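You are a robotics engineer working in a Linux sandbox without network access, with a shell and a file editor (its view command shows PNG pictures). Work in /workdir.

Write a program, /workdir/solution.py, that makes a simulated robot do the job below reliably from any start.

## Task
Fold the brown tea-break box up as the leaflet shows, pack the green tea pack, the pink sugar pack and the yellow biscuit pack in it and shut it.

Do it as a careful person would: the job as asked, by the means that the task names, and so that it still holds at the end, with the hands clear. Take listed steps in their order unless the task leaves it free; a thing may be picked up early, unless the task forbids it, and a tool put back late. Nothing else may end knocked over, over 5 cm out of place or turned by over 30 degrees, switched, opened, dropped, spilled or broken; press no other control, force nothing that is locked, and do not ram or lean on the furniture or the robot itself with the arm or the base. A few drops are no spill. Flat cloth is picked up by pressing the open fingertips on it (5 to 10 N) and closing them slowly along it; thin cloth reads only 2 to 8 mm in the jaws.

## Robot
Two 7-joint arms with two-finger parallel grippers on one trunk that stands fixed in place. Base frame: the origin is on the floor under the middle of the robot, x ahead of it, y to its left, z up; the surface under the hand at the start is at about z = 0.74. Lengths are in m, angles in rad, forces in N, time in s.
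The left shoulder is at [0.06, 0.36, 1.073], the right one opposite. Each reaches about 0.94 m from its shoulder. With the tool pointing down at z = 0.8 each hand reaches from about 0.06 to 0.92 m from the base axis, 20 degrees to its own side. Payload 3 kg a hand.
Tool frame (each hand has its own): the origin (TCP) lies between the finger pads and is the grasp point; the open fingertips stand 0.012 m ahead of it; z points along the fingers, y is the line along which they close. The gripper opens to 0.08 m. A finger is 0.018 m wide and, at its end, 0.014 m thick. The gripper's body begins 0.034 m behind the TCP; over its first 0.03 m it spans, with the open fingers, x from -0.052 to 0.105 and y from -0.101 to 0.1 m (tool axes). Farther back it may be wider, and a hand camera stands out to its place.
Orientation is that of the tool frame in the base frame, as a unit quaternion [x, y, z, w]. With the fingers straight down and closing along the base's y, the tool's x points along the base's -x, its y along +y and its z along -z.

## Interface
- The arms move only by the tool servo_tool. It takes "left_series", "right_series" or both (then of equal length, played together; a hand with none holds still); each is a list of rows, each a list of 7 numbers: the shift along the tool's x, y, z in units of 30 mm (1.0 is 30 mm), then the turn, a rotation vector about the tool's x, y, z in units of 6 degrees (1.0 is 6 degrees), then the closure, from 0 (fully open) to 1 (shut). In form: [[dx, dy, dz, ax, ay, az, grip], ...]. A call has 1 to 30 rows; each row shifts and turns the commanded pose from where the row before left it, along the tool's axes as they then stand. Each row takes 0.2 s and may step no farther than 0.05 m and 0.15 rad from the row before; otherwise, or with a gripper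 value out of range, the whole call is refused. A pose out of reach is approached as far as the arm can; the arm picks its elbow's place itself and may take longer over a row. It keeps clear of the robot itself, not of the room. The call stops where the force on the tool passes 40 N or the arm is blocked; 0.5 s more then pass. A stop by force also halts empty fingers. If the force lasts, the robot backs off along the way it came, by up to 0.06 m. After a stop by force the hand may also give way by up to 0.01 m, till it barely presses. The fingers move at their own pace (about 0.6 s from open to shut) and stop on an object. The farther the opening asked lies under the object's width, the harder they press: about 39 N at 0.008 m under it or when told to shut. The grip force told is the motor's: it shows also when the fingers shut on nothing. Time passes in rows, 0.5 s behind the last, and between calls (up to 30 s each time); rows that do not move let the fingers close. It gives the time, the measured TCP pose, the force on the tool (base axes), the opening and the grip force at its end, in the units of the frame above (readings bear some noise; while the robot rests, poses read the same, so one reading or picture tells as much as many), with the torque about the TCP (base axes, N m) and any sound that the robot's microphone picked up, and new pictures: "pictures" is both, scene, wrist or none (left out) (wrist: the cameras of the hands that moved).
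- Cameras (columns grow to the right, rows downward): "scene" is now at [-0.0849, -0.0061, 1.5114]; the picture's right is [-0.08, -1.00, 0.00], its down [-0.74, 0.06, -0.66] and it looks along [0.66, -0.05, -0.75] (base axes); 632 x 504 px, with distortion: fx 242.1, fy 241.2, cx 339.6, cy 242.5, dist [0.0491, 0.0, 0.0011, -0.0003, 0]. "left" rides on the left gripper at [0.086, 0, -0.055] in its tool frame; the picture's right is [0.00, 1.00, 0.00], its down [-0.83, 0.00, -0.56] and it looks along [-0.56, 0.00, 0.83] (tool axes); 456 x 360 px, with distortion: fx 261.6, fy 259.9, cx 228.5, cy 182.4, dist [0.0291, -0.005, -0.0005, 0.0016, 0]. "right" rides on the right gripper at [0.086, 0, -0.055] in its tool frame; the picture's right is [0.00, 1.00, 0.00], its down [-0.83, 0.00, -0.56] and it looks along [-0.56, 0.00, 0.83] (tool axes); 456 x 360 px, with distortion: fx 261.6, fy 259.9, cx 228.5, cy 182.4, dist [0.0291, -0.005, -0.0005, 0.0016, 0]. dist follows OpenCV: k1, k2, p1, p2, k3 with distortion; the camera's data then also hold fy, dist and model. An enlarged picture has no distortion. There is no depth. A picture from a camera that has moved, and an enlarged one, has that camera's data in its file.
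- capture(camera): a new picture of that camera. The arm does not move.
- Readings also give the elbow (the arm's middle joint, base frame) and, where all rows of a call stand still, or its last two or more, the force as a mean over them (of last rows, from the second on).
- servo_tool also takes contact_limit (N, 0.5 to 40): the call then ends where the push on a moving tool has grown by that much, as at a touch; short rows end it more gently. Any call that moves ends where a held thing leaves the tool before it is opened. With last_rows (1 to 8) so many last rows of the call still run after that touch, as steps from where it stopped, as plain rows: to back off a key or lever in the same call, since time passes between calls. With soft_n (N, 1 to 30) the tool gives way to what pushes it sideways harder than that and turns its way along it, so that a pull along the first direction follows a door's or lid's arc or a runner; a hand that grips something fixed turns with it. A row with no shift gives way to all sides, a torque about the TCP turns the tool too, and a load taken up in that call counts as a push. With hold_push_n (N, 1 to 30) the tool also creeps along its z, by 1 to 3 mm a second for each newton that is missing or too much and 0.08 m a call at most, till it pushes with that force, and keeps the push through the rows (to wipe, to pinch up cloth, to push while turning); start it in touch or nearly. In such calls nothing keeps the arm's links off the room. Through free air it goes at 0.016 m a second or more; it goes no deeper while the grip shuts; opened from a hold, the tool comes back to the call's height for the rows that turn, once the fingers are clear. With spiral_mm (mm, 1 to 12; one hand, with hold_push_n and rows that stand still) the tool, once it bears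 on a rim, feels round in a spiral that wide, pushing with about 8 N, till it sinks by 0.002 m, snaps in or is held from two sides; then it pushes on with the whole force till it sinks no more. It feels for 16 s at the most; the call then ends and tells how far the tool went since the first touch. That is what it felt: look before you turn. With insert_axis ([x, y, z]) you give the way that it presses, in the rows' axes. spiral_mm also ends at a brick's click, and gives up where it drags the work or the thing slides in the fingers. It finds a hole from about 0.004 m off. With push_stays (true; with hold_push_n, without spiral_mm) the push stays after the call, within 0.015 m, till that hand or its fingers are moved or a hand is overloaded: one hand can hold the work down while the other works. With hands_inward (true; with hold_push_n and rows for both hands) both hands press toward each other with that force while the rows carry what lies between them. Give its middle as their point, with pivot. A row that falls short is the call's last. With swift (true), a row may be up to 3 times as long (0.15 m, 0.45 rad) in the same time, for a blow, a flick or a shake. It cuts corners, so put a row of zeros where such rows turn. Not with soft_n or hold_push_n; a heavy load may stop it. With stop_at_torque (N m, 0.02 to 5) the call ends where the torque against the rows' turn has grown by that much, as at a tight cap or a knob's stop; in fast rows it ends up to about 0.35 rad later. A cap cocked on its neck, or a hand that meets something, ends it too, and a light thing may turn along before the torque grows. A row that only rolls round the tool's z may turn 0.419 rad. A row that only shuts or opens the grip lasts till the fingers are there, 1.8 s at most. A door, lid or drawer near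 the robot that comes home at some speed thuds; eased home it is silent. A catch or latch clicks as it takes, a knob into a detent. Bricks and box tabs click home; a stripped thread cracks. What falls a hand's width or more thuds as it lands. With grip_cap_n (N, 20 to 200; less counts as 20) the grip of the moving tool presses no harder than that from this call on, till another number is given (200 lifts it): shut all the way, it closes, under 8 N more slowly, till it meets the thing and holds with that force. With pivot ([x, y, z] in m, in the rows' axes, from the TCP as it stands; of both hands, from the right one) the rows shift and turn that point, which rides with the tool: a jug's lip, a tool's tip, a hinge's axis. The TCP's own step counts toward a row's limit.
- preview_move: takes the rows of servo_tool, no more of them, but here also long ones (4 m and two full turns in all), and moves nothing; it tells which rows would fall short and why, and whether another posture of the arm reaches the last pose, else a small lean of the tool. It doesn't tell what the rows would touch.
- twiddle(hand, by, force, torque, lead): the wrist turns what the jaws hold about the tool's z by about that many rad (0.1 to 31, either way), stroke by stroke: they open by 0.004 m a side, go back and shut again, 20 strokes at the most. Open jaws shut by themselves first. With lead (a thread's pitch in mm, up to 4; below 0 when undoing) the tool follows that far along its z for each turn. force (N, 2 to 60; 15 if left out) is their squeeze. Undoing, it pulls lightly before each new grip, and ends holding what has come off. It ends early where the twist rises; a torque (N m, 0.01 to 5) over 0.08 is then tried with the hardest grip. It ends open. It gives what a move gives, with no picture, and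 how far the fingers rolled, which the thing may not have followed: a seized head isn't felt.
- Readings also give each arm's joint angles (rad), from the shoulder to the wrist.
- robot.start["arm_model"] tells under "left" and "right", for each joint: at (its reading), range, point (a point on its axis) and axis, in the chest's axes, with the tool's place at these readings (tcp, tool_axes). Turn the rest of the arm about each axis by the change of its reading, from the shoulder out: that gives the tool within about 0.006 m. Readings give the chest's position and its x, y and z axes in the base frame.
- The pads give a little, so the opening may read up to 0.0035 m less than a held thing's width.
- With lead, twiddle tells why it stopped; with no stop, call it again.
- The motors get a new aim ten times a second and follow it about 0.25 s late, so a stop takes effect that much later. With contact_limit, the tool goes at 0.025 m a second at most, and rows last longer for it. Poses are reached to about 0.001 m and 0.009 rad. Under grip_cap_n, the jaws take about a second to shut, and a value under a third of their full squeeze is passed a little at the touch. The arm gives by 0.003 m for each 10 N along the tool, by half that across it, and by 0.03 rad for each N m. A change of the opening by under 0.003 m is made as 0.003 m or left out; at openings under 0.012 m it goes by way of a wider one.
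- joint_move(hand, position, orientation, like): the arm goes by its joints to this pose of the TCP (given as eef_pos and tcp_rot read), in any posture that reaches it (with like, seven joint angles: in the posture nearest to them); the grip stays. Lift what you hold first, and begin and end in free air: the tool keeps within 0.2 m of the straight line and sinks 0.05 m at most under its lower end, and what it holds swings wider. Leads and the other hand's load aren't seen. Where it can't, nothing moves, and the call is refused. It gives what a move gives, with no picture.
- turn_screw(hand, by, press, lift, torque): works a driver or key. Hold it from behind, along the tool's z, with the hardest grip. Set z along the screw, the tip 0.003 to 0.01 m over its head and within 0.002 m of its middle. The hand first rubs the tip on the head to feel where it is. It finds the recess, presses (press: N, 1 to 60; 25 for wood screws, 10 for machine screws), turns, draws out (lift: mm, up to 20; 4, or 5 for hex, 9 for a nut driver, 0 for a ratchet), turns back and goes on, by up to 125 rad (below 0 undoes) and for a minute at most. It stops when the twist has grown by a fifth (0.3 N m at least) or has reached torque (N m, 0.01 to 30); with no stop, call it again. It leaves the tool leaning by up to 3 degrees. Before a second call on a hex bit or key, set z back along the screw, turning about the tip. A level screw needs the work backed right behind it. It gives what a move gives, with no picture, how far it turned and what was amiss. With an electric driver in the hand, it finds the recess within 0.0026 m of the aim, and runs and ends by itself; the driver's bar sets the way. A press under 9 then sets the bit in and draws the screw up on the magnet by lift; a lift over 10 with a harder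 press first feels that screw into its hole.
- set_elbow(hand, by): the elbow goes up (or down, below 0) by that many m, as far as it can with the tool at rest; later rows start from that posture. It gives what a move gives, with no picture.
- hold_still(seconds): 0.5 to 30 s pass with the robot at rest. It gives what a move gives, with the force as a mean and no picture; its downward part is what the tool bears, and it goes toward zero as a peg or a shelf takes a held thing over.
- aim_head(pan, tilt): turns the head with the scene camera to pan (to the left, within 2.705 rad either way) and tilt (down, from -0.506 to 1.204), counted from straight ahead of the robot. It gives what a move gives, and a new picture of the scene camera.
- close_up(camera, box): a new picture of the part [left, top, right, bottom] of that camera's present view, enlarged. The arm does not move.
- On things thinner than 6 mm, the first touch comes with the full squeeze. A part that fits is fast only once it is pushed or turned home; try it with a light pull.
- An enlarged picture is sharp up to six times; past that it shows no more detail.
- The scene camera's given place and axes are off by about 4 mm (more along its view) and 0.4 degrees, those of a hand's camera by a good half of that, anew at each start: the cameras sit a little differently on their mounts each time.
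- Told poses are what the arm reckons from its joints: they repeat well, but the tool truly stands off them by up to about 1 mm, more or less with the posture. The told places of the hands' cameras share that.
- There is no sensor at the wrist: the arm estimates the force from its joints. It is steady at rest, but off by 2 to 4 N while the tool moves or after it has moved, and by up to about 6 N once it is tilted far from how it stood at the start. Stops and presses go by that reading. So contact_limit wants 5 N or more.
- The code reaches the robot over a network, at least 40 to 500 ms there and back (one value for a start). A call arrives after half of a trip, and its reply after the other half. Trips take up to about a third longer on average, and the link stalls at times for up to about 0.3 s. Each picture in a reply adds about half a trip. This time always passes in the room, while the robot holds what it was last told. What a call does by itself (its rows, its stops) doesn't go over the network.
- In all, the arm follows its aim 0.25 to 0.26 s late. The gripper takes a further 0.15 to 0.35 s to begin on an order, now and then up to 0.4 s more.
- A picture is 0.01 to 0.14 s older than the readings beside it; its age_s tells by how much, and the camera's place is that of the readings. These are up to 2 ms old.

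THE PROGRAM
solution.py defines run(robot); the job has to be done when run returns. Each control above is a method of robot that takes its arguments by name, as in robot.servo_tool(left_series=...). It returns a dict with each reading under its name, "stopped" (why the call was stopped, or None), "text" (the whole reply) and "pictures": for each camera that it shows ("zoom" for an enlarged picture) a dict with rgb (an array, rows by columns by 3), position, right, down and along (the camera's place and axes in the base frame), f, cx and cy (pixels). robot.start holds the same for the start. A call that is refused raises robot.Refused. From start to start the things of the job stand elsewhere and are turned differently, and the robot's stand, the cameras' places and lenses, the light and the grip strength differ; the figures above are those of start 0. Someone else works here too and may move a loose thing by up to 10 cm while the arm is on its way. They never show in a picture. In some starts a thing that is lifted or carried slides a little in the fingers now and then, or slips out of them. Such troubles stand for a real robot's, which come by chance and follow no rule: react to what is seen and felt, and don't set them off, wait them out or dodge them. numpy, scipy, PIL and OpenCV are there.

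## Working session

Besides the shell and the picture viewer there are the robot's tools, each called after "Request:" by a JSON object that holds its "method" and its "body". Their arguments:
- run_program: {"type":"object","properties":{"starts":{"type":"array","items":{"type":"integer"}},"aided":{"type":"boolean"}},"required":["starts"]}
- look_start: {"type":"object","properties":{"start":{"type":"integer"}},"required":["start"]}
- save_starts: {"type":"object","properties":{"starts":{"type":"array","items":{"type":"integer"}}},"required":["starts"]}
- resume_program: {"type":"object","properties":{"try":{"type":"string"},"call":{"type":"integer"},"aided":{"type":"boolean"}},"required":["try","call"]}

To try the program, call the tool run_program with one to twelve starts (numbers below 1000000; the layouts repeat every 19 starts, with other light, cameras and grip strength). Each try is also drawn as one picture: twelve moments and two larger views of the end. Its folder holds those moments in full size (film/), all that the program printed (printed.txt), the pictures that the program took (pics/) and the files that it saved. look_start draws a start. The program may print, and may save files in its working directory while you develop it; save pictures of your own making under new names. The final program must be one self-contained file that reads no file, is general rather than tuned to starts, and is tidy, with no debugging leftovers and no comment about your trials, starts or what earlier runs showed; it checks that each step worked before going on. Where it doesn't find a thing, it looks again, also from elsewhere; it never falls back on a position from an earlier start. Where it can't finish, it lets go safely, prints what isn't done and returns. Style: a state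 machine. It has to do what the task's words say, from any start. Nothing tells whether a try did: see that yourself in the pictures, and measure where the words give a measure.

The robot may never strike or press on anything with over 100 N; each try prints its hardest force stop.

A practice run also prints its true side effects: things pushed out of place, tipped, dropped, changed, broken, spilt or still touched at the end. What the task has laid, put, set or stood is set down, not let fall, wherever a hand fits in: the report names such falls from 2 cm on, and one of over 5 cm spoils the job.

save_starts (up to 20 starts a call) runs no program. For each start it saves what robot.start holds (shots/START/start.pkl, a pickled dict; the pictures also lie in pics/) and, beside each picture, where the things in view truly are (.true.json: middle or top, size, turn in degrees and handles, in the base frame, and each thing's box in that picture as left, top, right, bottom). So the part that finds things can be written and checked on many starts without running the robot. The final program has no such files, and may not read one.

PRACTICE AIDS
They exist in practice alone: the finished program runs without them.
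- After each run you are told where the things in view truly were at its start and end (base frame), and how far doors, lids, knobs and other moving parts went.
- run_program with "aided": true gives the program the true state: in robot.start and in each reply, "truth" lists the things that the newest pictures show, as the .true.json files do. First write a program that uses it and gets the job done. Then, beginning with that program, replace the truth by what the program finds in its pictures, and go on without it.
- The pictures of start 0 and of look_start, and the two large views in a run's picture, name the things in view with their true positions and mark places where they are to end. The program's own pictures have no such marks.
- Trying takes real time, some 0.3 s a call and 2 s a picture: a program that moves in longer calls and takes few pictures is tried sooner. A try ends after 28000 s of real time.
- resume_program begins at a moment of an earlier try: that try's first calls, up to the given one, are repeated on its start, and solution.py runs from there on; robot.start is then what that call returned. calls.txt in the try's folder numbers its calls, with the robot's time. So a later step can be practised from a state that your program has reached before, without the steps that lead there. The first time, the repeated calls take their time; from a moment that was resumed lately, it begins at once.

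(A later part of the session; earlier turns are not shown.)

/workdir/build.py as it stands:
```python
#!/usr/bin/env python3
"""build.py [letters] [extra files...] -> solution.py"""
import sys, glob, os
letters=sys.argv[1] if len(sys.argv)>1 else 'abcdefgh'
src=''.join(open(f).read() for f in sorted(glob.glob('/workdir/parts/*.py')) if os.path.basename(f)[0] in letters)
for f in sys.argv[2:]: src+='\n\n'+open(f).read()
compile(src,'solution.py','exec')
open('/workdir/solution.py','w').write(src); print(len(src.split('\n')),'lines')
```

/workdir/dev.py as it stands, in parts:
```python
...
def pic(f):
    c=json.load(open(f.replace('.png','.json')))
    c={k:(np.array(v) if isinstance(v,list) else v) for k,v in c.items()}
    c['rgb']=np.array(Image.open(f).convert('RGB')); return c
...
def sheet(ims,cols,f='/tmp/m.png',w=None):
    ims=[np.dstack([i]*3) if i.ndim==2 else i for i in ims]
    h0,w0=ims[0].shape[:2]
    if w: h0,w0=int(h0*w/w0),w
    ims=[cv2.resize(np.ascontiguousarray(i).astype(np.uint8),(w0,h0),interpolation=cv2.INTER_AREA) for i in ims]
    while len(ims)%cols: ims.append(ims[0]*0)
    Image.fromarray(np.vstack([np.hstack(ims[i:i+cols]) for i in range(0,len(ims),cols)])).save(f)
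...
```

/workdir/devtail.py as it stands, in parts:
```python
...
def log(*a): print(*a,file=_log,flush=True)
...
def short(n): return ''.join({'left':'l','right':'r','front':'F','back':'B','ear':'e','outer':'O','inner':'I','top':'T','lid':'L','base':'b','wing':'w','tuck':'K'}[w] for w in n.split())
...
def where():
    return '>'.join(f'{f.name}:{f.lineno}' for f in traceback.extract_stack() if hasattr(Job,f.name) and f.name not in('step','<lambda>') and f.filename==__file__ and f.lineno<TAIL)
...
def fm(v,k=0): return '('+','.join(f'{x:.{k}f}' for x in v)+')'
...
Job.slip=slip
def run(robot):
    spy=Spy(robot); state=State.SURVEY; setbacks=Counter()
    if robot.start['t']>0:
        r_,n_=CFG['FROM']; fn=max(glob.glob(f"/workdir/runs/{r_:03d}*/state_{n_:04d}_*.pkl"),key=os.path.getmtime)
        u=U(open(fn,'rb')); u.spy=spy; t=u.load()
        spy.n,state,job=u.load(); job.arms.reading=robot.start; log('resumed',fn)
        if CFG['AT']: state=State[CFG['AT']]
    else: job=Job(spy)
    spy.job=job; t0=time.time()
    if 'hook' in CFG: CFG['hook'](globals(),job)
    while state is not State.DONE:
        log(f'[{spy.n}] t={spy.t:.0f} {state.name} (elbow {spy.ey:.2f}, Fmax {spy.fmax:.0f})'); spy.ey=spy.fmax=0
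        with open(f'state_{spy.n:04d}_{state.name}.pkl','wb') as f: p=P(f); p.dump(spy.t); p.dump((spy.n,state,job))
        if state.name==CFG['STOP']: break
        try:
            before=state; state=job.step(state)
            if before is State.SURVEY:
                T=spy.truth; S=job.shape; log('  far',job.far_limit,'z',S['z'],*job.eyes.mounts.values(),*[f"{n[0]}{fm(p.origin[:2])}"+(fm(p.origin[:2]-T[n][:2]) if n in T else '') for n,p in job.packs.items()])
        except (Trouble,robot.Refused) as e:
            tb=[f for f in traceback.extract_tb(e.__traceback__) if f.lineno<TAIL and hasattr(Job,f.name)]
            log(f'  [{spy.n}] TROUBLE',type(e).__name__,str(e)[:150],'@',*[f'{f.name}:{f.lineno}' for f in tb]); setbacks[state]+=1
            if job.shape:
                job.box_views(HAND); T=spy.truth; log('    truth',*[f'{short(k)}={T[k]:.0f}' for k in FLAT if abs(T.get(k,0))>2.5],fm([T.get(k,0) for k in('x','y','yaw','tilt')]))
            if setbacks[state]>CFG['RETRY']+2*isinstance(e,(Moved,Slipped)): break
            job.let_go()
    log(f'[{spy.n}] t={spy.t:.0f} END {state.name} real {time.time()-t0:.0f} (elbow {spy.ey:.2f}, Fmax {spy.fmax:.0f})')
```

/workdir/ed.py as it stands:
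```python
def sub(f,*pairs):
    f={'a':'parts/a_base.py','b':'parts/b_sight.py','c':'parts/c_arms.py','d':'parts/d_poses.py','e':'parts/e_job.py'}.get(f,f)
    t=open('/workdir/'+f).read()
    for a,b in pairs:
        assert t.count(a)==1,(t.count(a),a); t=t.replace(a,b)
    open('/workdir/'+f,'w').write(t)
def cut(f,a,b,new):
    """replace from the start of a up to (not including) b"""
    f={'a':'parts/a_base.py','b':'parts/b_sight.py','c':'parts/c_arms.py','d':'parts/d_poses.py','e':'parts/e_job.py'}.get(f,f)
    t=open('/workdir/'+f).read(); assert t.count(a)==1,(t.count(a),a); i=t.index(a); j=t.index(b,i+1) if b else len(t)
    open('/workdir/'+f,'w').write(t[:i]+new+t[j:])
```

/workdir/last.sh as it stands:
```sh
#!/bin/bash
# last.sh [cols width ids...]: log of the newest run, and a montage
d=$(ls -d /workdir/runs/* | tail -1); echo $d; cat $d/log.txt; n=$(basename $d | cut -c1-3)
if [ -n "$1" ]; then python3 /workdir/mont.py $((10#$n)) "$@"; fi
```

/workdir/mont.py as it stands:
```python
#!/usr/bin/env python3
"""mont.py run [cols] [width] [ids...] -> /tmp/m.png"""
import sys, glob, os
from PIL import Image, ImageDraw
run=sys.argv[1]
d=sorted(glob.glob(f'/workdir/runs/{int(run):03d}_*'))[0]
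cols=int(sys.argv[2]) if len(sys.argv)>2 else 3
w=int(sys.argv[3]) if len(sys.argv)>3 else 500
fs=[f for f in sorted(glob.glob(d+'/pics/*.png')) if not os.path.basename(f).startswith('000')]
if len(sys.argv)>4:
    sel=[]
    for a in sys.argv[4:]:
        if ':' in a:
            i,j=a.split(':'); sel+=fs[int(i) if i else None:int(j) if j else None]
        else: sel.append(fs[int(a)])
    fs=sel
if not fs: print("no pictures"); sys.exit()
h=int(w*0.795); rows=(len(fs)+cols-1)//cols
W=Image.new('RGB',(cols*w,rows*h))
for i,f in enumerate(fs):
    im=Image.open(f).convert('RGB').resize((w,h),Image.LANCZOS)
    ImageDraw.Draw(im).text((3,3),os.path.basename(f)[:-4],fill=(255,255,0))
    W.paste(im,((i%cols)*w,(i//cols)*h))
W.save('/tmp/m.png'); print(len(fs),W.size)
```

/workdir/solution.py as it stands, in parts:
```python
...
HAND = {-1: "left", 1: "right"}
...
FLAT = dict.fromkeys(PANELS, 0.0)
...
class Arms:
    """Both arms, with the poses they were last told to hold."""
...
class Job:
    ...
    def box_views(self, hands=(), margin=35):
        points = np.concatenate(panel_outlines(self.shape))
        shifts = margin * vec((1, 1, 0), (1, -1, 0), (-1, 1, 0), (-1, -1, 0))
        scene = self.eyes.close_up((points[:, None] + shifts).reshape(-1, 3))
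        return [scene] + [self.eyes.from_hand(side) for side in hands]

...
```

```bash
cd /workdir; for s in 0 2 4 9 12 17; do echo == $s; grep "look" runs/079_start$s/log.txt | head -2 | cut -c1-120; grep "front_wall" runs/079_start$s/moves.txt | head -22 | sed 's/Lfront_wall//' | cut -c1-75 | sed -n '4,22p'; done
```

```text
== 0
  [30] look 1512/1536 d0.5,0.2,0.1 (572,53,-91) err(-1.0,-1.0,0.3)
  [37] look 1036/1080 d0.2,0.3,0.1 (573,53,-91) err(-0.5,-0.8,0.3)
   [40] :1324>pin:1108 l(-19.1,88.2,7.8) F(-2,-1,14) g80.0 j0.9,-0.2,1.5,0.
   [41] :1328 r(45.1,-87.6,16.4) F(1,-1,0) g80.0 j2.1,-0.5,0.4,-0.5 e-0.25
   [42] :1329 r(45.2,-87.6,6.0) F(-1,1,3) g80.0 j2.1,-0.5,0.4,-0.5 e-0.24
   [43] :1330 r(45.2,-87.5,2.9) F(1,0,6) g80.0 j2.1,-0.5,0.4,-0.5 e-0.24
   [44] :1333 r(44.9,-81.2,2.8) F(1,-6,5) g80.0 j2.1,-0.5,0.4,-0.5 e-0.24
   [45] :1333 r(44.9,-81.1,2.7) F(1,-6,4) g80.0 j2.1,-0.5,0.4,-0.5 e-0.24
   [46] :1333 r(45.4,-80.2,8.1) F(-1,-4,0) g80.0 j2.1,-0.5,0.4,-0.5 e-0.24
   [47] :1333 r(45.5,-79.8,17.6) F(1,-5,1) g80.0 j2.1,-0.5,0.4,-0.4 e-0.24
   [48] :1333 r(45.1,-78.5,31.0) F(0,-6,1) g80.0 j2.2,-0.6,0.4,-0.4 e-0.24
   [49] :1333 r(45.0,-75.6,48.4) F(-2,-4,0) g80.0 j2.2,-0.6,0.4,-0.4 e-0.25
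   [50] :1333 r(45.7,-66.8,68.0) F(-1,-1,1) g80.0 j2.2,-0.6,0.4,-0.4 e-0.25
   [51] :1333 r(45.5,-58.6,86.0) F(-1,1,3) g80.0 j2.2,-0.6,0.4,-0.4 e-0.25
   [52] :1333 r(44.9,-49.5,103.0) F(-2,0,1) g80.0 j2.2,-0.7,0.4,-0.3 e-0.25
== 2
  [30] look 1516/1544 d0.3,0.2,0.1 (525,-35,116) err(-1.2,-0.1,-0.3)
  [35] look 928/1304 d0.4,0.3,0.1 (526,-34,116) err(0.4,0.8,-0.2) K=3 lO=-4/-0 lw=3/0
   [38] :1324>pin:1108 r(-20.4,87.7,5.7) F(-5,5,23) g80.0 j2.5,-0.7,-0.2,0.
   [39] :1328 l(44.3,-86.6,16.7) F(-2,1,0) g80.0 j1.9,-0.5,0.6,-0.3 e0.31
   [40] :1329 l(45.2,-85.6,6.6) F(-2,-0,0) g80.0 j1.9,-0.5,0.6,-0.3 e0.31
   [41] :1330 l(45.1,-85.7,3.1) F(-1,-1,3) g80.0 j1.9,-0.5,0.6,-0.3 e0.30
   [42] :1333 l(45.2,-80.9,3.1) F(-2,-9,2) g80.0 j1.9,-0.5,0.6,-0.3 e0.30
   [43] :1333 l(45.2,-80.8,3.1) F(-2,-9,3) g80.0 j1.9,-0.5,0.6,-0.3 e0.30
   [44] :1333 l(45.9,-80.3,9.7) F(-3,-7,-1) g80.0 j1.9,-0.5,0.6,-0.3 e0.31
   [45] :1333 l(45.7,-79.8,20.0) F(-2,-8,-2) g80.0 j1.9,-0.5,0.6,-0.3 e0.31
   [46] :1333 l(45.7,-78.2,33.9) F(-3,-6,0) g80.0 j1.9,-0.4,0.7,-0.3 e0.32
   [47] :1333 l(46.0,-75.6,50.0) F(-2,-8,-0) g80.0 j1.9,-0.4,0.7,-0.4 e0.32
   [48] :1333 l(45.8,-70.3,69.4) F(-1,-7,-1) g80.0 j1.9,-0.3,0.8,-0.4 e0.33
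   [49] :1333 l(45.4,-60.2,88.0) F(0,-2,1) g80.0 j1.9,-0.3,0.8,-0.4 e0.33
   [50] :1333 l(44.9,-50.5,105.4) F(-1,-0,-3) g80.0 j1.9,-0.2,0.9,-0.5 e0.3
   [52] :1340 l(45.7,-92.8,54.8) F(-1,1,0) g80.0 j1.7,-0.2,0.9,-0.5 e0.34
   [53] :1341 l(45.2,-83.7,24.8) F(-3,-1,3) g80.0 j1.8,-0.3,0.9,-0.5 e0.33
   [54] :1342 l(45.0,-70.1,23.6) F(-1,-3,1) g80.0 j1.8,-0.3,0.8,-0.5 e0.33
   [55] :1343 l(45.4,-31.3,103.9) F(-2,2,-1) g80.0 j1.9,-0.2,0.9,-0.5 e0.34
   [56] :1345 l(45.3,-65.3,86.8) F(-1,-0,1) g0.0 j1.8,-0.2,1.0,-0.5 e0.34
== 4
  [30] look 1524/1544 d0.4,0.2,0.1 (442,-63,-64) err(0.3,-1.2,-0.0)
  [35] look 896/940 d0.2,0.2,0.1 (442,-63,-64) err(0.3,-1.1,-0.0)
   [38] :1324>pin:1108 l(-19.6,88.3,7.2) F(-6,1,19) g79.7 j1.8,0.1,0.9,0.9 
   [39] :1328 r(43.8,-88.4,16.2) F(-1,1,0) g79.9 j2.7,-0.4,0.0,-1.1 e-0.27
   [40] :1329 r(43.9,-88.9,5.9) F(-2,1,0) g79.9 j2.7,-0.4,0.0,-1.1 e-0.27
   [41] :1330 r(44.2,-88.1,2.9) F(-1,1,4) g79.9 j2.7,-0.4,0.0,-1.1 e-0.27
   [42] :1333 r(44.1,-81.6,2.8) F(-0,-5,6) g79.9 j2.7,-0.4,0.0,-1.1 e-0.27
   [43] :1333 r(44.1,-81.6,2.8) F(-0,-5,6) g79.9 j2.7,-0.4,0.0,-1.1 e-0.27
   [44] :1333 r(44.2,-81.3,7.6) F(-0,-2,0) g79.9 j2.7,-0.4,0.0,-1.1 e-0.27
   [45] :1333 r(44.5,-80.6,17.8) F(2,-4,1) g79.9 j2.7,-0.4,0.0,-1.1 e-0.27
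   [46] :1333 r(44.8,-79.2,31.1) F(2,-7,0) g79.9 j2.7,-0.4,0.0,-1.1 e-0.28
   [47] :1333 r(45.0,-76.3,47.6) F(1,-5,1) g79.9 j2.8,-0.4,-0.0,-1.1 e-0.28
   [48] :1333 r(44.4,-71.3,67.5) F(1,-5,-1) g79.9 j2.8,-0.4,0.0,-1.1 e-0.29
   [49] :1333 r(44.1,-61.2,85.8) F(-2,0,1) g79.9 j2.8,-0.5,-0.0,-1.1 e-0.30
   [50] :1333 r(43.7,-51.4,102.9) F(-2,2,0) g79.9 j2.8,-0.5,0.0,-1.0 e-0.31
   [52] :1340 r(44.4,-95.3,54.4) F(-1,1,0) g79.9 j2.9,-0.7,-0.4,-0.7 e-0.20
   [53] :1341 r(44.3,-86.6,24.5) F(-1,2,1) g79.9 j2.8,-0.7,-0.5,-0.7 e-0.16
   [54] :1342 r(43.5,-71.1,22.5) F(-1,1,2) g79.9 j2.8,-0.7,-0.5,-0.7 e-0.16
   [55] :1343 r(44.1,-31.9,102.7) F(-2,1,0) g79.9 j2.7,-0.8,-0.2,-0.7 e-0.2
   [56] :1345 r(43.8,-66.5,85.7) F(-1,2,-1) g0.0 j2.8,-0.7,-0.3,-0.7 e-0.23
== 9
  [30] look 1532/1552 d0.4,0.2,0.1 (465,35,-118) err(-0.2,-0.2,-0.2)
  [35] look 868/928 d0.2,0.2,0.1 (464,35,-118) err(-1.2,0.2,-0.1) lw=-3/0
   [38] :1324>pin:1108 r(19.6,89.2,7.4) F(8,1,18) g80.0 j1.8,0.3,0.9,0.8 e-
   [39] :1328 l(-45.2,-87.5,16.0) F(1,-4,1) g80.0 j2.6,-0.6,0.1,-1.0 e0.29
   [40] :1329 l(-45.1,-88.0,6.5) F(1,-0,1) g80.0 j2.6,-0.6,0.1,-1.0 e0.28
   [41] :1330 l(-45.3,-87.5,3.1) F(1,-3,5) g80.0 j2.6,-0.6,0.1,-1.0 e0.28
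   [42] :1333 l(-45.3,-80.8,2.7) F(1,-7,5) g80.0 j2.6,-0.6,0.1,-1.0 e0.28
   [43] :1333 l(-45.3,-80.8,2.6) F(0,-8,6) g80.0 j2.6,-0.6,0.1,-1.0 e0.28
   [44] :1333 l(-45.5,-81.0,8.0) F(0,-6,-2) g80.0 j2.6,-0.6,0.1,-1.0 e0.28
   [45] :1333 l(-46.4,-79.8,18.2) F(-1,-7,-2) g80.0 j2.6,-0.6,0.1,-1.0 e0.2
   [46] :1333 l(-46.0,-78.4,31.5) F(2,-9,-1) g80.0 j2.6,-0.6,0.1,-1.0 e0.29
   [47] :1333 l(-45.8,-75.7,47.4) F(0,-10,-1) g80.0 j2.6,-0.6,0.1,-1.0 e0.3
   [48] :1333 l(-46.0,-70.5,66.3) F(-2,-11,-0) g80.0 j2.7,-0.6,0.1,-1.0 e0.
   [49] :1333 l(-45.1,-59.5,85.8) F(2,-3,-2) g80.0 j2.7,-0.6,0.1,-1.0 e0.30
   [50] :1333 l(-45.2,-50.5,103.1) F(1,-1,-0) g80.0 j2.7,-0.6,0.1,-1.0 e0.3
== 12
  [16] look 1516/1536 d0.4,0.2,0.1 (427,-144,-128) err(0.2,1.3,-0.7)
  [21] look 808/856 d0.2,0.2,0.1 (427,-144,-128) err(0.2,1.2,-0.6)
   [24] :1324>pin:1108 r(19.7,88.4,7.6) F(2,-1,24) g80.0 j2.2,0.4,0.8,0.5 e
   [25] :1328 l(-44.5,-87.8,16.5) F(-1,-1,1) g80.0 j2.3,-0.7,0.4,-0.8 e0.24
   [26] :1329 l(-45.2,-88.0,5.9) F(-1,1,0) g80.0 j2.2,-0.7,0.4,-0.8 e0.24
   [27] :1330 l(-45.0,-87.8,3.1) F(-1,-1,5) g80.0 j2.2,-0.7,0.4,-0.8 e0.23
   [28] :1333 l(-44.3,-81.6,2.9) F(-1,-4,4) g80.0 j2.2,-0.7,0.4,-0.8 e0.23
   [29] :1333 l(-44.2,-81.4,2.7) F(-2,-7,5) g80.0 j2.2,-0.7,0.4,-0.8 e0.23
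   [30] :1333 l(-45.0,-80.6,7.3) F(-2,-5,-1) g80.0 j2.2,-0.7,0.4,-0.8 e0.24
   [31] :1333 l(-45.3,-79.8,16.8) F(-3,-7,-1) g80.0 j2.2,-0.7,0.4,-0.8 e0.2
   [32] :1333 l(-44.8,-78.3,30.1) F(-4,-9,-0) g80.0 j2.3,-0.7,0.4,-0.8 e0.2
   [33] :1333 l(-45.0,-75.9,47.0) F(-4,-9,1) g80.0 j2.3,-0.8,0.3,-0.8 e0.25
   [34] :1333 l(-45.3,-70.7,66.3) F(-3,-10,2) g80.0 j2.3,-0.8,0.3,-0.8 e0.2
   [35] :1333 l(-45.1,-63.9,85.2) F(-2,-12,3) g80.0 j2.3,-0.8,0.3,-0.8 e0.2
   [36] :1333 l(-45.5,-55.4,103.9) F(-3,-10,3) g80.0 j2.3,-0.7,0.3,-0.8 e0.
   [38] :1340 l(-44.8,-94.2,54.1) F(-1,1,0) g80.0 j2.4,-1.3,0.1,-0.2 e0.22
   [39] :1341 l(-44.9,-86.1,24.4) F(-0,1,-0) g80.0 j2.3,-1.5,0.0,0.0 e0.20
   [40] :1342 l(-45.1,-76.4,22.2) F(0,-8,2) g80.0 j2.2,-1.4,0.0,-0.1 e0.20
   [41] :1343 l(-44.5,-38.8,106.0) F(-5,-14,9) g80.0 j2.3,-0.9,0.2,-0.6 e0.
   [42] :1345 l(-44.7,-67.6,87.7) F(-1,1,2) g2.6 j2.3,-1.2,0.1,-0.3 e0.24
   [43] :1350>unpin:1114 r(20.4,86.1,12.1) F(-1,1,3) g80.0 j2.2,0.4,0.8,0.5
== 17
  [44] look 1532/1556 d0.4,0.2,0.1 (380,26,-92) err(-1.7,0.0,-0.1)
  [51] look 768/952 d0.2,0.4,0.1 (381,26,-92) err(-1.3,0.4,-0.1)
   [53] :1324>pin:1106 l(-19.7,89.1,11.6) F(-1,1,-0) g79.6 j1.9,-0.1,1.0,0.
   [54] :1324>pin:1108 l(-19.7,88.6,7.6) F(-4,-1,18) g79.6 j1.9,-0.1,1.0,0.
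   [55] :1328 r(46.1,-87.1,15.5) F(1,0,-0) g80.0 j2.6,-0.7,0.2,0.0 e-0.23
   [56] :1329 r(45.4,-86.8,6.3) F(1,0,-0) g80.0 j2.6,-0.8,0.2,0.1 e-0.23
   [57] :1330 r(44.9,-87.2,2.9) F(2,0,4) g80.0 j2.6,-0.8,0.2,0.1 e-0.22
   [58] :1333 r(45.1,-80.5,2.6) F(2,-5,5) g80.0 j2.6,-0.8,0.2,0.0 e-0.23
   [59] :1333 r(45.2,-80.6,2.6) F(2,-5,4) g80.0 j2.6,-0.8,0.2,0.0 e-0.23
   [60] :1333 r(45.4,-80.1,8.1) F(2,-5,-2) g80.0 j2.6,-0.8,0.2,0.1 e-0.23
   [61] :1333 r(45.9,-79.4,18.4) F(2,-5,-2) g80.0 j2.6,-0.8,0.2,0.1 e-0.23
   [62] :1333 r(46.0,-78.1,31.4) F(3,-6,-2) g80.0 j2.6,-0.8,0.2,0.1 e-0.24
   [63] :1333 r(45.9,-75.1,47.7) F(1,-8,-1) g80.0 j2.6,-0.8,0.2,0.1 e-0.25
   [64] :1333 r(45.2,-66.7,68.3) F(1,-0,-1) g80.0 j2.6,-0.8,0.3,0.1 e-0.26
   [65] :1333 r(45.4,-59.5,86.2) F(1,-0,-2) g80.0 j2.7,-0.8,0.3,0.1 e-0.27
   [66] :1333 r(44.8,-49.2,102.7) F(2,-0,-2) g80.0 j2.6,-0.8,0.3,0.1 e-0.28
```

```bash
cd /workdir; python3 - <<'E'
from ed import *
sub('devtail.py',("def run(robot):\n","""def film(job,after,cams=None):
    go=Arms.move
    def move(self,paths,*a,**k):
        try: go(self,paths,*a,**k)
        finally:
            spy=self.robot
            if after in where() or (callable(after) and after()):
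                for c in cams or [HAND[s] for s in paths]:
                    if c=='scene': job.box_views()
                    else: spy.capture(camera=c)
                T=spy.truth; log('   film',where(),*[f'{short(k)}={T[k]:.0f}' for k in FLAT if abs(T.get(k,0))>1.5],fm([T.get(k,0) for k in('x','y','yaw')],1))
    Arms.move=move
def run(robot):
"""),("if after in where() or (callable(after) and after()):","if any(a in where() for a in after):"))
E
cat > cfg.py <<'E'
STOP='PLACE_BLANK'
FROM=(79,29)
def hook(g,job): g['film'](job,['front_wall:1333','front_wall:1330'])
E
sed -i 's#/workdir/runs/{r_:03d}\*/#/workdir/runs/{r_}/#' devtail.py; sed -i "s/FROM=.*/FROM=('079_start9',29)/" cfg.py; grep -n "runs/" devtail.py; ./build.py abcde devtail.py; sed -n 1330,1334p solution.py
```

```text
95:        r_,n_=CFG['FROM']; fn=max(glob.glob(f"/workdir/runs/{r_}/state_{n_:04d}_*.pkl"),key=os.path.getmtime)
1785 lines
            arms.go(side, edge(0, -6, 3).raised(-0.5), speed=12)
            idle, bite = arms.force(side), 2.2
            for angle in (0, 0, 2, 5, 9, 14, 20, 26, 32):
                arms.go(side, edge(angle, bite, 3 + 0.4 * angle), speed=np.interp(angle, [0, 14], [12, 50]))
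                push = (arms.force(side) - idle) @ box.way(0, -cos(angle), sin(angle))
```

Request:
{"method": "resume_program", "body": {"try": "079_start9", "call": 29, "aided": true}}

```text
start 9: the program ran to its end; ended at 79 s after 34 calls; force stops 0; side effects: tea mailer back is still touched; picture: runs/080_start9/film.png
truly, at the start (base frame, m): brown tea-break box middle [0.465, 0.035, 0.741], turned -118.0 degrees; green tea pack middle [0.514, 0.337, 0.749], turned 45.0 degrees; brown tea-break box inside top [0.468, 0.033, 0.743], turned -118.0 degrees; pink sugar pack middle [0.681, -0.283, 0.748], turned 160.0 degrees; yellow biscuit pack middle [0.434, -0.363, 0.749], turned 32.0 degrees; brown tea-break box left inner wall middle [0.562, 0.215, 0.741], turned to 0.0 degrees (shut 90.0, open 0.0); brown tea-break box left wall top middle [0.546, 0.184, 0.741], turned to 0.0 degrees (shut 90.0, open 0.0); brown tea-break box right lid wing middle [0.569, -0.152, 0.741], turned to 0.0 degrees (shut 90.0, open 0.0); brown tea-break box left outer wall middle [0.529, 0.154, 0.741], turned to -0.0 degrees (shut 90.0, open 0.0); brown tea-break box left front ear middle [0.446, 0.188, 0.741], turned to -0.0 degrees (shut 90.0, open 0.0); brown tea-break box right back ear middle [0.483, -0.118, 0.741], turned to 0.0 degrees (shut 90.0, open 0.0); brown tea-break box right inner wall middle [0.368, -0.145, 0.741], turned to 0.0 degrees (shut 90.0, open 0.0); brown tea-break box left back ear middle [0.603, 0.104, 0.741], turned to 0.0 degrees (shut 90.0, open 0.0); brown tea-break box right wall top middle [0.384, -0.115, 0.741], turned to 0.0 degrees (shut 90.0, open 0.0); brown tea-break box right outer wall middle [0.401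, -0.084, 0.741], turned to -0.0 degrees (shut 90.0, open 0.0); brown tea-break box front wall middle [0.385, 0.078, 0.741], turned to 0.0 degrees (shut 90.0, open 0.0)
truly, at the end (base frame, m): brown tea-break box middle [0.467, 0.035, 0.743], turned -119.0 degrees; brown tea-break box inside top [0.47, 0.033, 0.744], turned -119.0 degrees; pink sugar pack middle [0.681, -0.283, 0.748], turned 160.0 degrees; yellow biscuit pack middle [0.434, -0.363, 0.749], turned 32.0 degrees; brown tea-break box back wall middle [0.546, -0.008, 0.741], turned to 1.4 degrees (shut 90.0, open 0.0); brown tea-break box lid middle [0.624, -0.051, 0.742], turned to 0.3 degrees (shut 90.0, open 0.0); brown tea-break box right back ear middle [0.484, -0.118, 0.742], turned to 0.1 degrees (shut 90.0, open 0.0); brown tea-break box front wall middle [0.388, 0.079, 0.745], turned to -0.4 degrees (shut 90.0, open 0.0); brown tea-break box right lid wing middle [0.569, -0.152, 0.742], turned to 0.2 degrees (shut 90.0, open 0.0); brown tea-break box left front ear middle [0.449, 0.189, 0.745], turned to 0.0 degrees (shut 90.0, open 0.0); brown tea-break box left back ear middle [0.605, 0.103, 0.742], turned to 0.0 degrees (shut 90.0, open 0.0); brown tea-break box right outer wall middle [0.402, -0.083, 0.743], turned to 0.1 degrees (shut 90.0, open 0.0); brown tea-break box left outer wall middle [0.531, 0.154, 0.743], turned to 0.0 degrees (shut 90.0, open 0.0); brown tea-break box left lid wing middle [0.68, 0.05, 0.742], turned to 0.1 degrees (shut 90.0, open 0.0); brown tea-break box tuck flap middle [0.699, -0.092, 0.742], turned to -0.0 degrees (shut 90.0, open 0.0); brown tea-break box right wall top middle [0.385, -0.114, 0.743], turned to -0.0 degrees (shut 90.0, open 0.0)
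truly, parts that move: brown tea-break box left inner wall turns from 90 (shut) to 0 (open) degrees: 0 at the start, 0 to 0 on the way, 0 at the end; brown tea-break box left wall top turns from 90 (shut) to 0 (open) degrees: 0 at the start, 0 to 0 on the way, -0 at the end; brown tea-break box right lid wing turns from 90 (shut) to 0 (open) degrees: 0 at the start, 0 to 0.2 on the way, 0.2 at the end; brown tea-break box left outer wall turns from 90 (shut) to 0 (open) degrees: -0 at the start, -0 to 0.3 on the way, 0 at the end; brown tea-break box left front ear turns from 90 (shut) to 0 (open) degrees: -0 at the start, -0 to -0 on the way, 0 at the end; brown tea-break box right back ear turns from 90 (shut) to 0 (open) degrees: 0 at the start, 0 to 0.1 on the way, 0.1 at the end; brown tea-break box right inner wall turns from 90 (shut) to 0 (open) degrees: 0 at the start, 0 to 0 on the way, 0 at the end; brown tea-break box left back ear turns from 90 (shut) to 0 (open) degrees: 0 at the start, 0 to 0 on the way, 0 at the end
```

```bash
cd /workdir; rm -f /tmp/m.png; ./last.sh 4 440 -13:-1
```

```text
/workdir/runs/080_start9
resumed /workdir/runs/079_start9/state_0029_FRONT_WALL.pkl
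[29] t=48 FRONT_WALL (elbow 0.00, Fmax 0)
  [30] look 1532/1552 d0.4,0.2,0.1 (465,35,-118) err(-0.2,-0.2,-0.2)
  [35] look 876/932 d0.2,0.2,0.1 (464,35,-118) err(-1.2,0.2,-0.1) lw=-3/0
   film front_wall:1330 (465.0,35.0,-118.0)
   film front_wall:1333 (465.0,35.0,-118.0)
   film front_wall:1333 (465.0,35.0,-118.0)
   film front_wall:1333 (466.0,35.0,-119.0)
   film front_wall:1333 b=4 (466.0,35.0,-119.0)
   film front_wall:1333 b=7 F=3 (467.0,35.0,-119.0)
   film front_wall:1333 b=11 F=5 (467.0,35.0,-119.0)
   film front_wall:1333 b=15 F=8 (469.0,34.0,-119.0)
   film front_wall:1333 (467.0,35.0,-119.0)
   film front_wall:1333 (467.0,35.0,-119.0)
  [60] TROUBLE Trouble the front edge slipped off the finger @ step:1650 front_wall:1337
    truth (467,35,-119,1)
[63] t=77 END FRONT_WALL real 73 (elbow -0.29, Fmax 20)
12 (1760, 1047)
```

View /tmp/m.png

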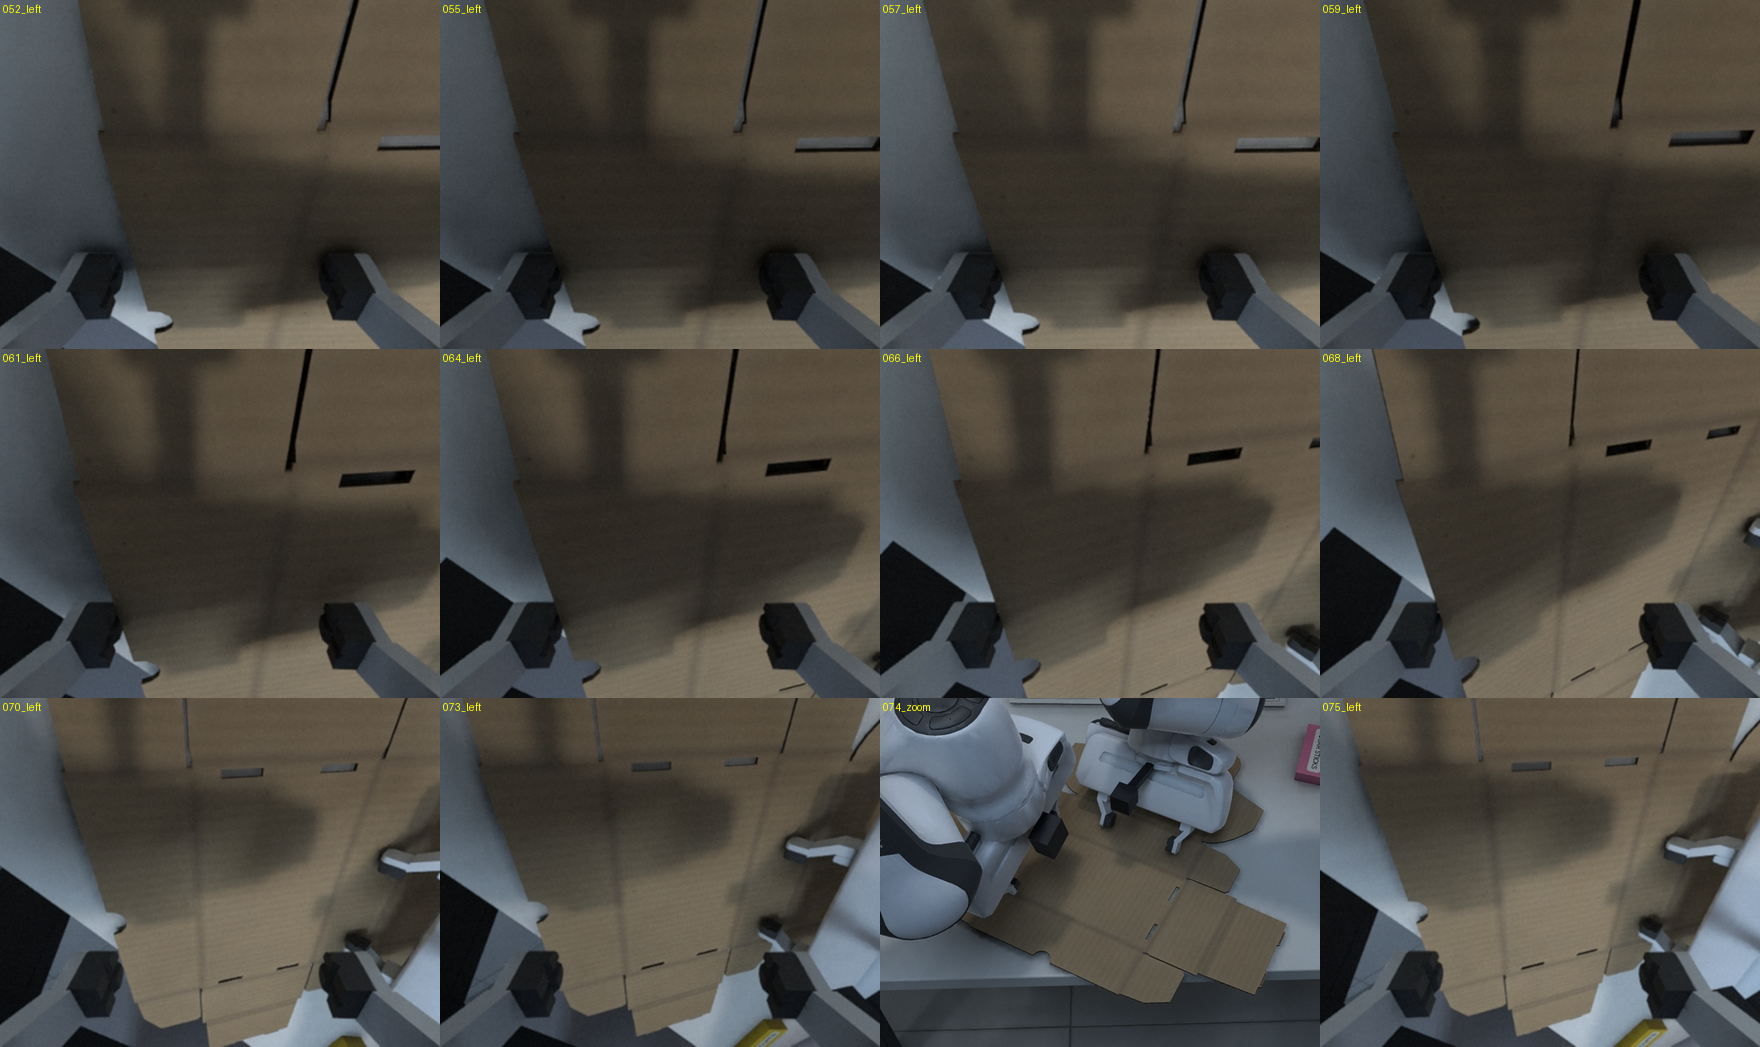

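```bash
cd /workdir; grep "side_walls" runs/079_start12/moves.txt | sed 's/Lside_walls//' | cut -c1-150; grep look runs/079_start12/log.txt | tail -3; grep "side_walls" runs/076_start1/moves.txt | sed 's/Lside_walls//' | cut -c1-150 | sed -n '8,22p'; rm -f /tmp/m.png; python3 - <<'E'
import dev,glob,numpy as np
fs=sorted(glob.glob('runs/079_start12/pics/*.png'))[-3:]
dev.sheet([dev.pic(f)['rgb'] for f in fs],3,w=560)
E
```

```text
   [171] :1463 l(-230.6,-39.7,115.2) F(-0,1,-1) g80.0 j2.6,0.2,0.5,0.3 e0.29
   [175] :1477 l(-108.0,10.2,90.2) F(1,2,0) g0.0 j2.4,0.2,-0.0,0.6 e0.16
   [176] :1478 l(-108.8,20.0,62.3) F(2,2,0) g0.0 j2.4,0.3,-0.1,0.6 e0.15
   [177] :1479 l(-229.9,-40.9,115.7) F(0,1,0) g80.0 j2.6,0.2,0.5,0.3 e0.29
   [178] :1481 l(-279.9,-29.1,22.6) F(1,1,1) g42.0 j2.5,0.6,0.3,-0.2 e0.23
   [179] :1482 l(-279.9,-29.6,3.8) F(-0,1,1) g42.0 j2.5,0.7,0.2,-0.2 e0.23 r(66.6,-64.8,55.9) F(-0,0,1) g2.6 j2.7,0.1,0.0,-1.1 e-0.30
   [180] :1486 l(-273.0,-29.7,3.8) F(-1,1,-0) g42.0 j2.5,0.7,0.2,-0.2 e0.23
   [181] :1486 l(-271.8,-29.0,4.0) F(-2,1,-0) g41.9 j2.5,0.7,0.2,-0.2 e0.23
   [182] :1486 l(-270.6,-29.4,4.0) F(-2,1,-0) g41.9 j2.5,0.7,0.2,-0.2 e0.22
   [183] :1486 l(-270.1,-29.7,4.0) F(-4,2,-0) g41.6 j2.5,0.7,0.2,-0.2 e0.22
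   [184] :1489 l(-268.4,-29.7,3.8) F(-6,2,-0) g41.3 j2.5,0.7,0.2,-0.2 e0.22 r(67.4,-65.9,32.9) F(6,-4,12) g2.6 j2.7,0.0,-0.1,-1.1 e-0.28
   [185] :1491 l(-161.4,-29.6,104.7) F(-2,1,1) g41.9 j2.4,0.3,0.5,0.3 e0.24
   [186] :1494 l(-146.0,-30.1,106.7) F(-1,1,1) g41.9 j2.4,0.3,0.5,0.3 e0.23 r(66.0,-60.6,33.4) F(0,-3,11) g2.6 j2.6,0.0,0.1,-1.1 e-0.31
   [187] :1496 l(-111.1,-30.3,95.5) F(-0,3,1) g41.9 j2.3,0.4,0.5,0.3 e0.21
   [188] :1497 l(-87.3,-30.0,24.4) F(0,1,1) g50.1 j2.2,0.6,0.4,0.3 e0.16
   [189] :1498 l(-99.8,-29.4,26.7) F(1,1,9) g9.0 j2.3,0.6,0.4,0.2 e0.17
   [190] :1503 l(-99.8,-29.4,26.6) F(-1,-2,20) g9.0 j2.3,0.6,0.4,0.2 e0.17
   [191] :1503 l(-99.7,-29.2,26.5) F(-2,-2,24) g9.0 j2.3,0.6,0.4,0.2 e0.17
   [192] :1503 l(-99.7,-29.2,26.4) F(-3,-4,29) g9.0 j2.3,0.6,0.4,0.2 e0.17
   [193] :1503 l(-99.8,-29.0,26.2) F(-5,-6,35) g9.1 j2.3,0.6,0.4,0.2 e0.17
  [152] look 1468/1596 d0.3,0.3,0.1 (506,-50,-91) err(1.1,1.3,-0.6) F=80/80 B=88/86 L=-4/0 K=3 lBe=-38 lFe=-3/-0 rBe=87/86 rFe=77/86
  [170] look 1680/1832 d0.3,0.3,0.1 (507,-51,-91) err(-0.5,0.3,0.2) F=78/79 B=87/85 L=-4 K=6 lT=-3/-0 lBe=85 lFe=87/88 rO=-6/0 rBe=87/86 rFe=74/86
  [174] look 1668/1832 d0.3,0.3,0.1 (506,-50,-90) err(-0.6,-0.2,-0.2) F=78/79 B=87/85 L=-4 K=7 lT=-3/-0 lBe=85 lFe=86/88 rO=-8/0 rBe=87/86 rFe=74/86
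   [193] :1421 l(-271.7,-30.8,3.5) F(-2,-3,1) g42.1 j2.4,0.6,0.3,-0.2 e0.23
   [194] :1421 l(-271.0,-30.5,3.3) F(-3,-2,0) g41.8 j2.4,0.6,0.3,-0.2 e0.22
   [195] :1421 l(-269.8,-30.5,3.3) F(-6,-2,0) g41.4 j2.4,0.6,0.3,-0.2 e0.22
   [196] :1424 l(-268.4,-30.0,3.6) F(-8,-1,1) g41.0 j2.4,0.7,0.3,-0.2 e0.22 r(67.1,-65.9,33.7) F(6,-2,8) g2.9 j2.6,0.0,-0.1,-1.1 e-0.28
   [197] :1426 l(-160.5,-30.2,103.8) F(-2,0,0) g41.8 j2.3,0.3,0.6,0.2 e0.23
   [198] :1429 l(-145.6,-30.3,105.7) F(-2,-2,-0) g41.8 j2.3,0.3,0.6,0.3 e0.23 r(64.8,-60.5,34.2) F(2,-3,8) g2.9 j2.5,0.0,0.2,-1.2 e-0.31
   [199] :1431 l(-111.3,-30.1,94.4) F(-1,-2,3) g41.8 j2.3,0.4,0.6,0.3 e0.20
   [200] :1432 l(-86.9,-30.3,23.9) F(1,-2,2) g50.0 j2.2,0.5,0.5,0.2 e0.16
   [201] :1434 l(-100.3,-29.6,26.5) F(1,-1,6) g9.0 j2.2,0.5,0.5,0.2 e0.17
   [202] :1439 l(-100.2,-29.6,26.4) F(-2,-7,22) g9.0 j2.2,0.5,0.5,0.2 e0.17
   [203] :1439 l(-100.3,-29.4,25.8) F(-3,-8,27) g9.4 j2.2,0.5,0.5,0.2 e0.17
   [204] :1439 l(-100.2,-29.4,24.7) F(-4,-9,29) g9.4 j2.2,0.5,0.5,0.2 e0.17
   [205] :1440 l(-100.4,-29.4,24.6) F(0,-3,7) g9.4 j2.2,0.5,0.5,0.2 e0.17
   [206] :1441 l(-230.7,-40.5,114.5) F(0,-1,0) g79.6 j2.5,0.3,0.5,0.2 e0.27
   [207] :1398>hold_box:1126>release_front:1112 r(65.8,-60.8,34.1) F(0,-1,0) g2.9 j2.5,0.0,0.2,-1.2 e-0.31
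```

View /tmp/m.png

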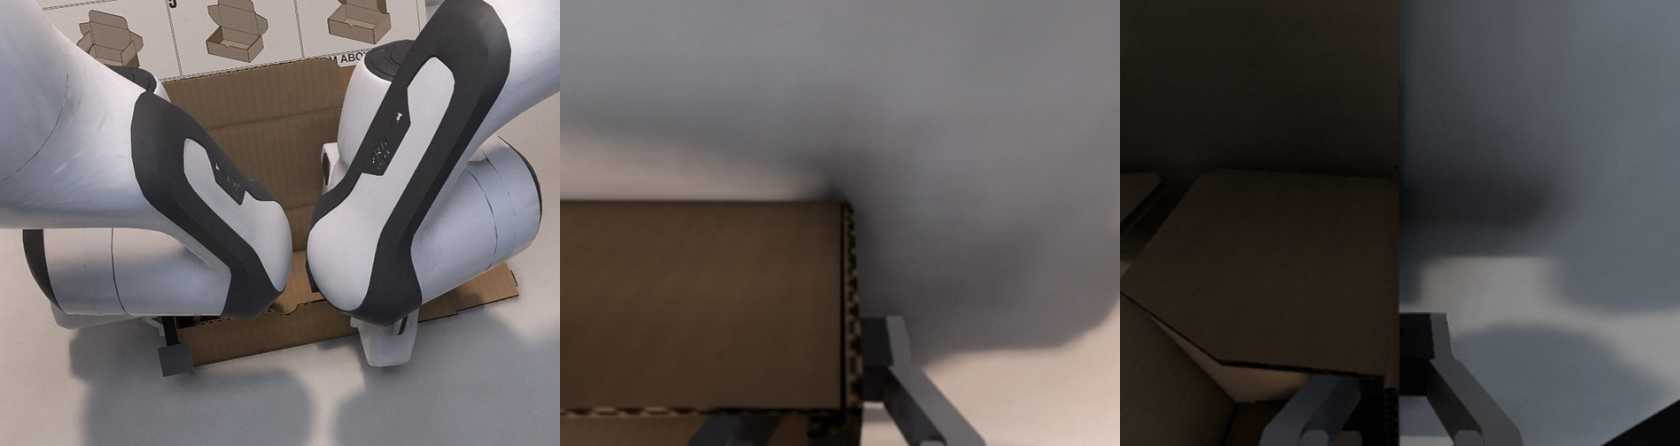

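```bash
cd /workdir; ls; wc -l parts/*.py devtail.py; cat cfg.py; cat build.py
```

```text
__pycache__
build.py
cams.pkl
cfg.py
dev.py
devtail.py
earsim.py
ed.py
ikfit.py
kin.py
last.sh
lay.py
lib.py
model.py
mont.py
over.py
parts
pics
runs
shots
solution.py
start0
steps.py
t.py
t2.py
t3.py
tops.py
viz.py
x
  217 parts/a_base.py
  302 parts/b_sight.py
  213 parts/c_arms.py
  235 parts/d_poses.py
  698 parts/e_job.py
  117 devtail.py
 1782 total
STOP='PLACE_BLANK'
FROM=('079_start9',29)
def hook(g,job): g['film'](job,['front_wall:1333','front_wall:1330'])
#!/usr/bin/env python3
"""build.py [letters] [extra files...] -> solution.py"""
import sys, glob, os
letters=sys.argv[1] if len(sys.argv)>1 else 'abcdefgh'
src=''.join(open(f).read() for f in sorted(glob.glob('/workdir/parts/*.py')) if os.path.basename(f)[0] in letters)
for f in sys.argv[2:]: src+='\n\n'+open(f).read()
compile(src,'solution.py','exec')
open('/workdir/solution.py','w').write(src); print(len(src.split('\n')),'lines')
```

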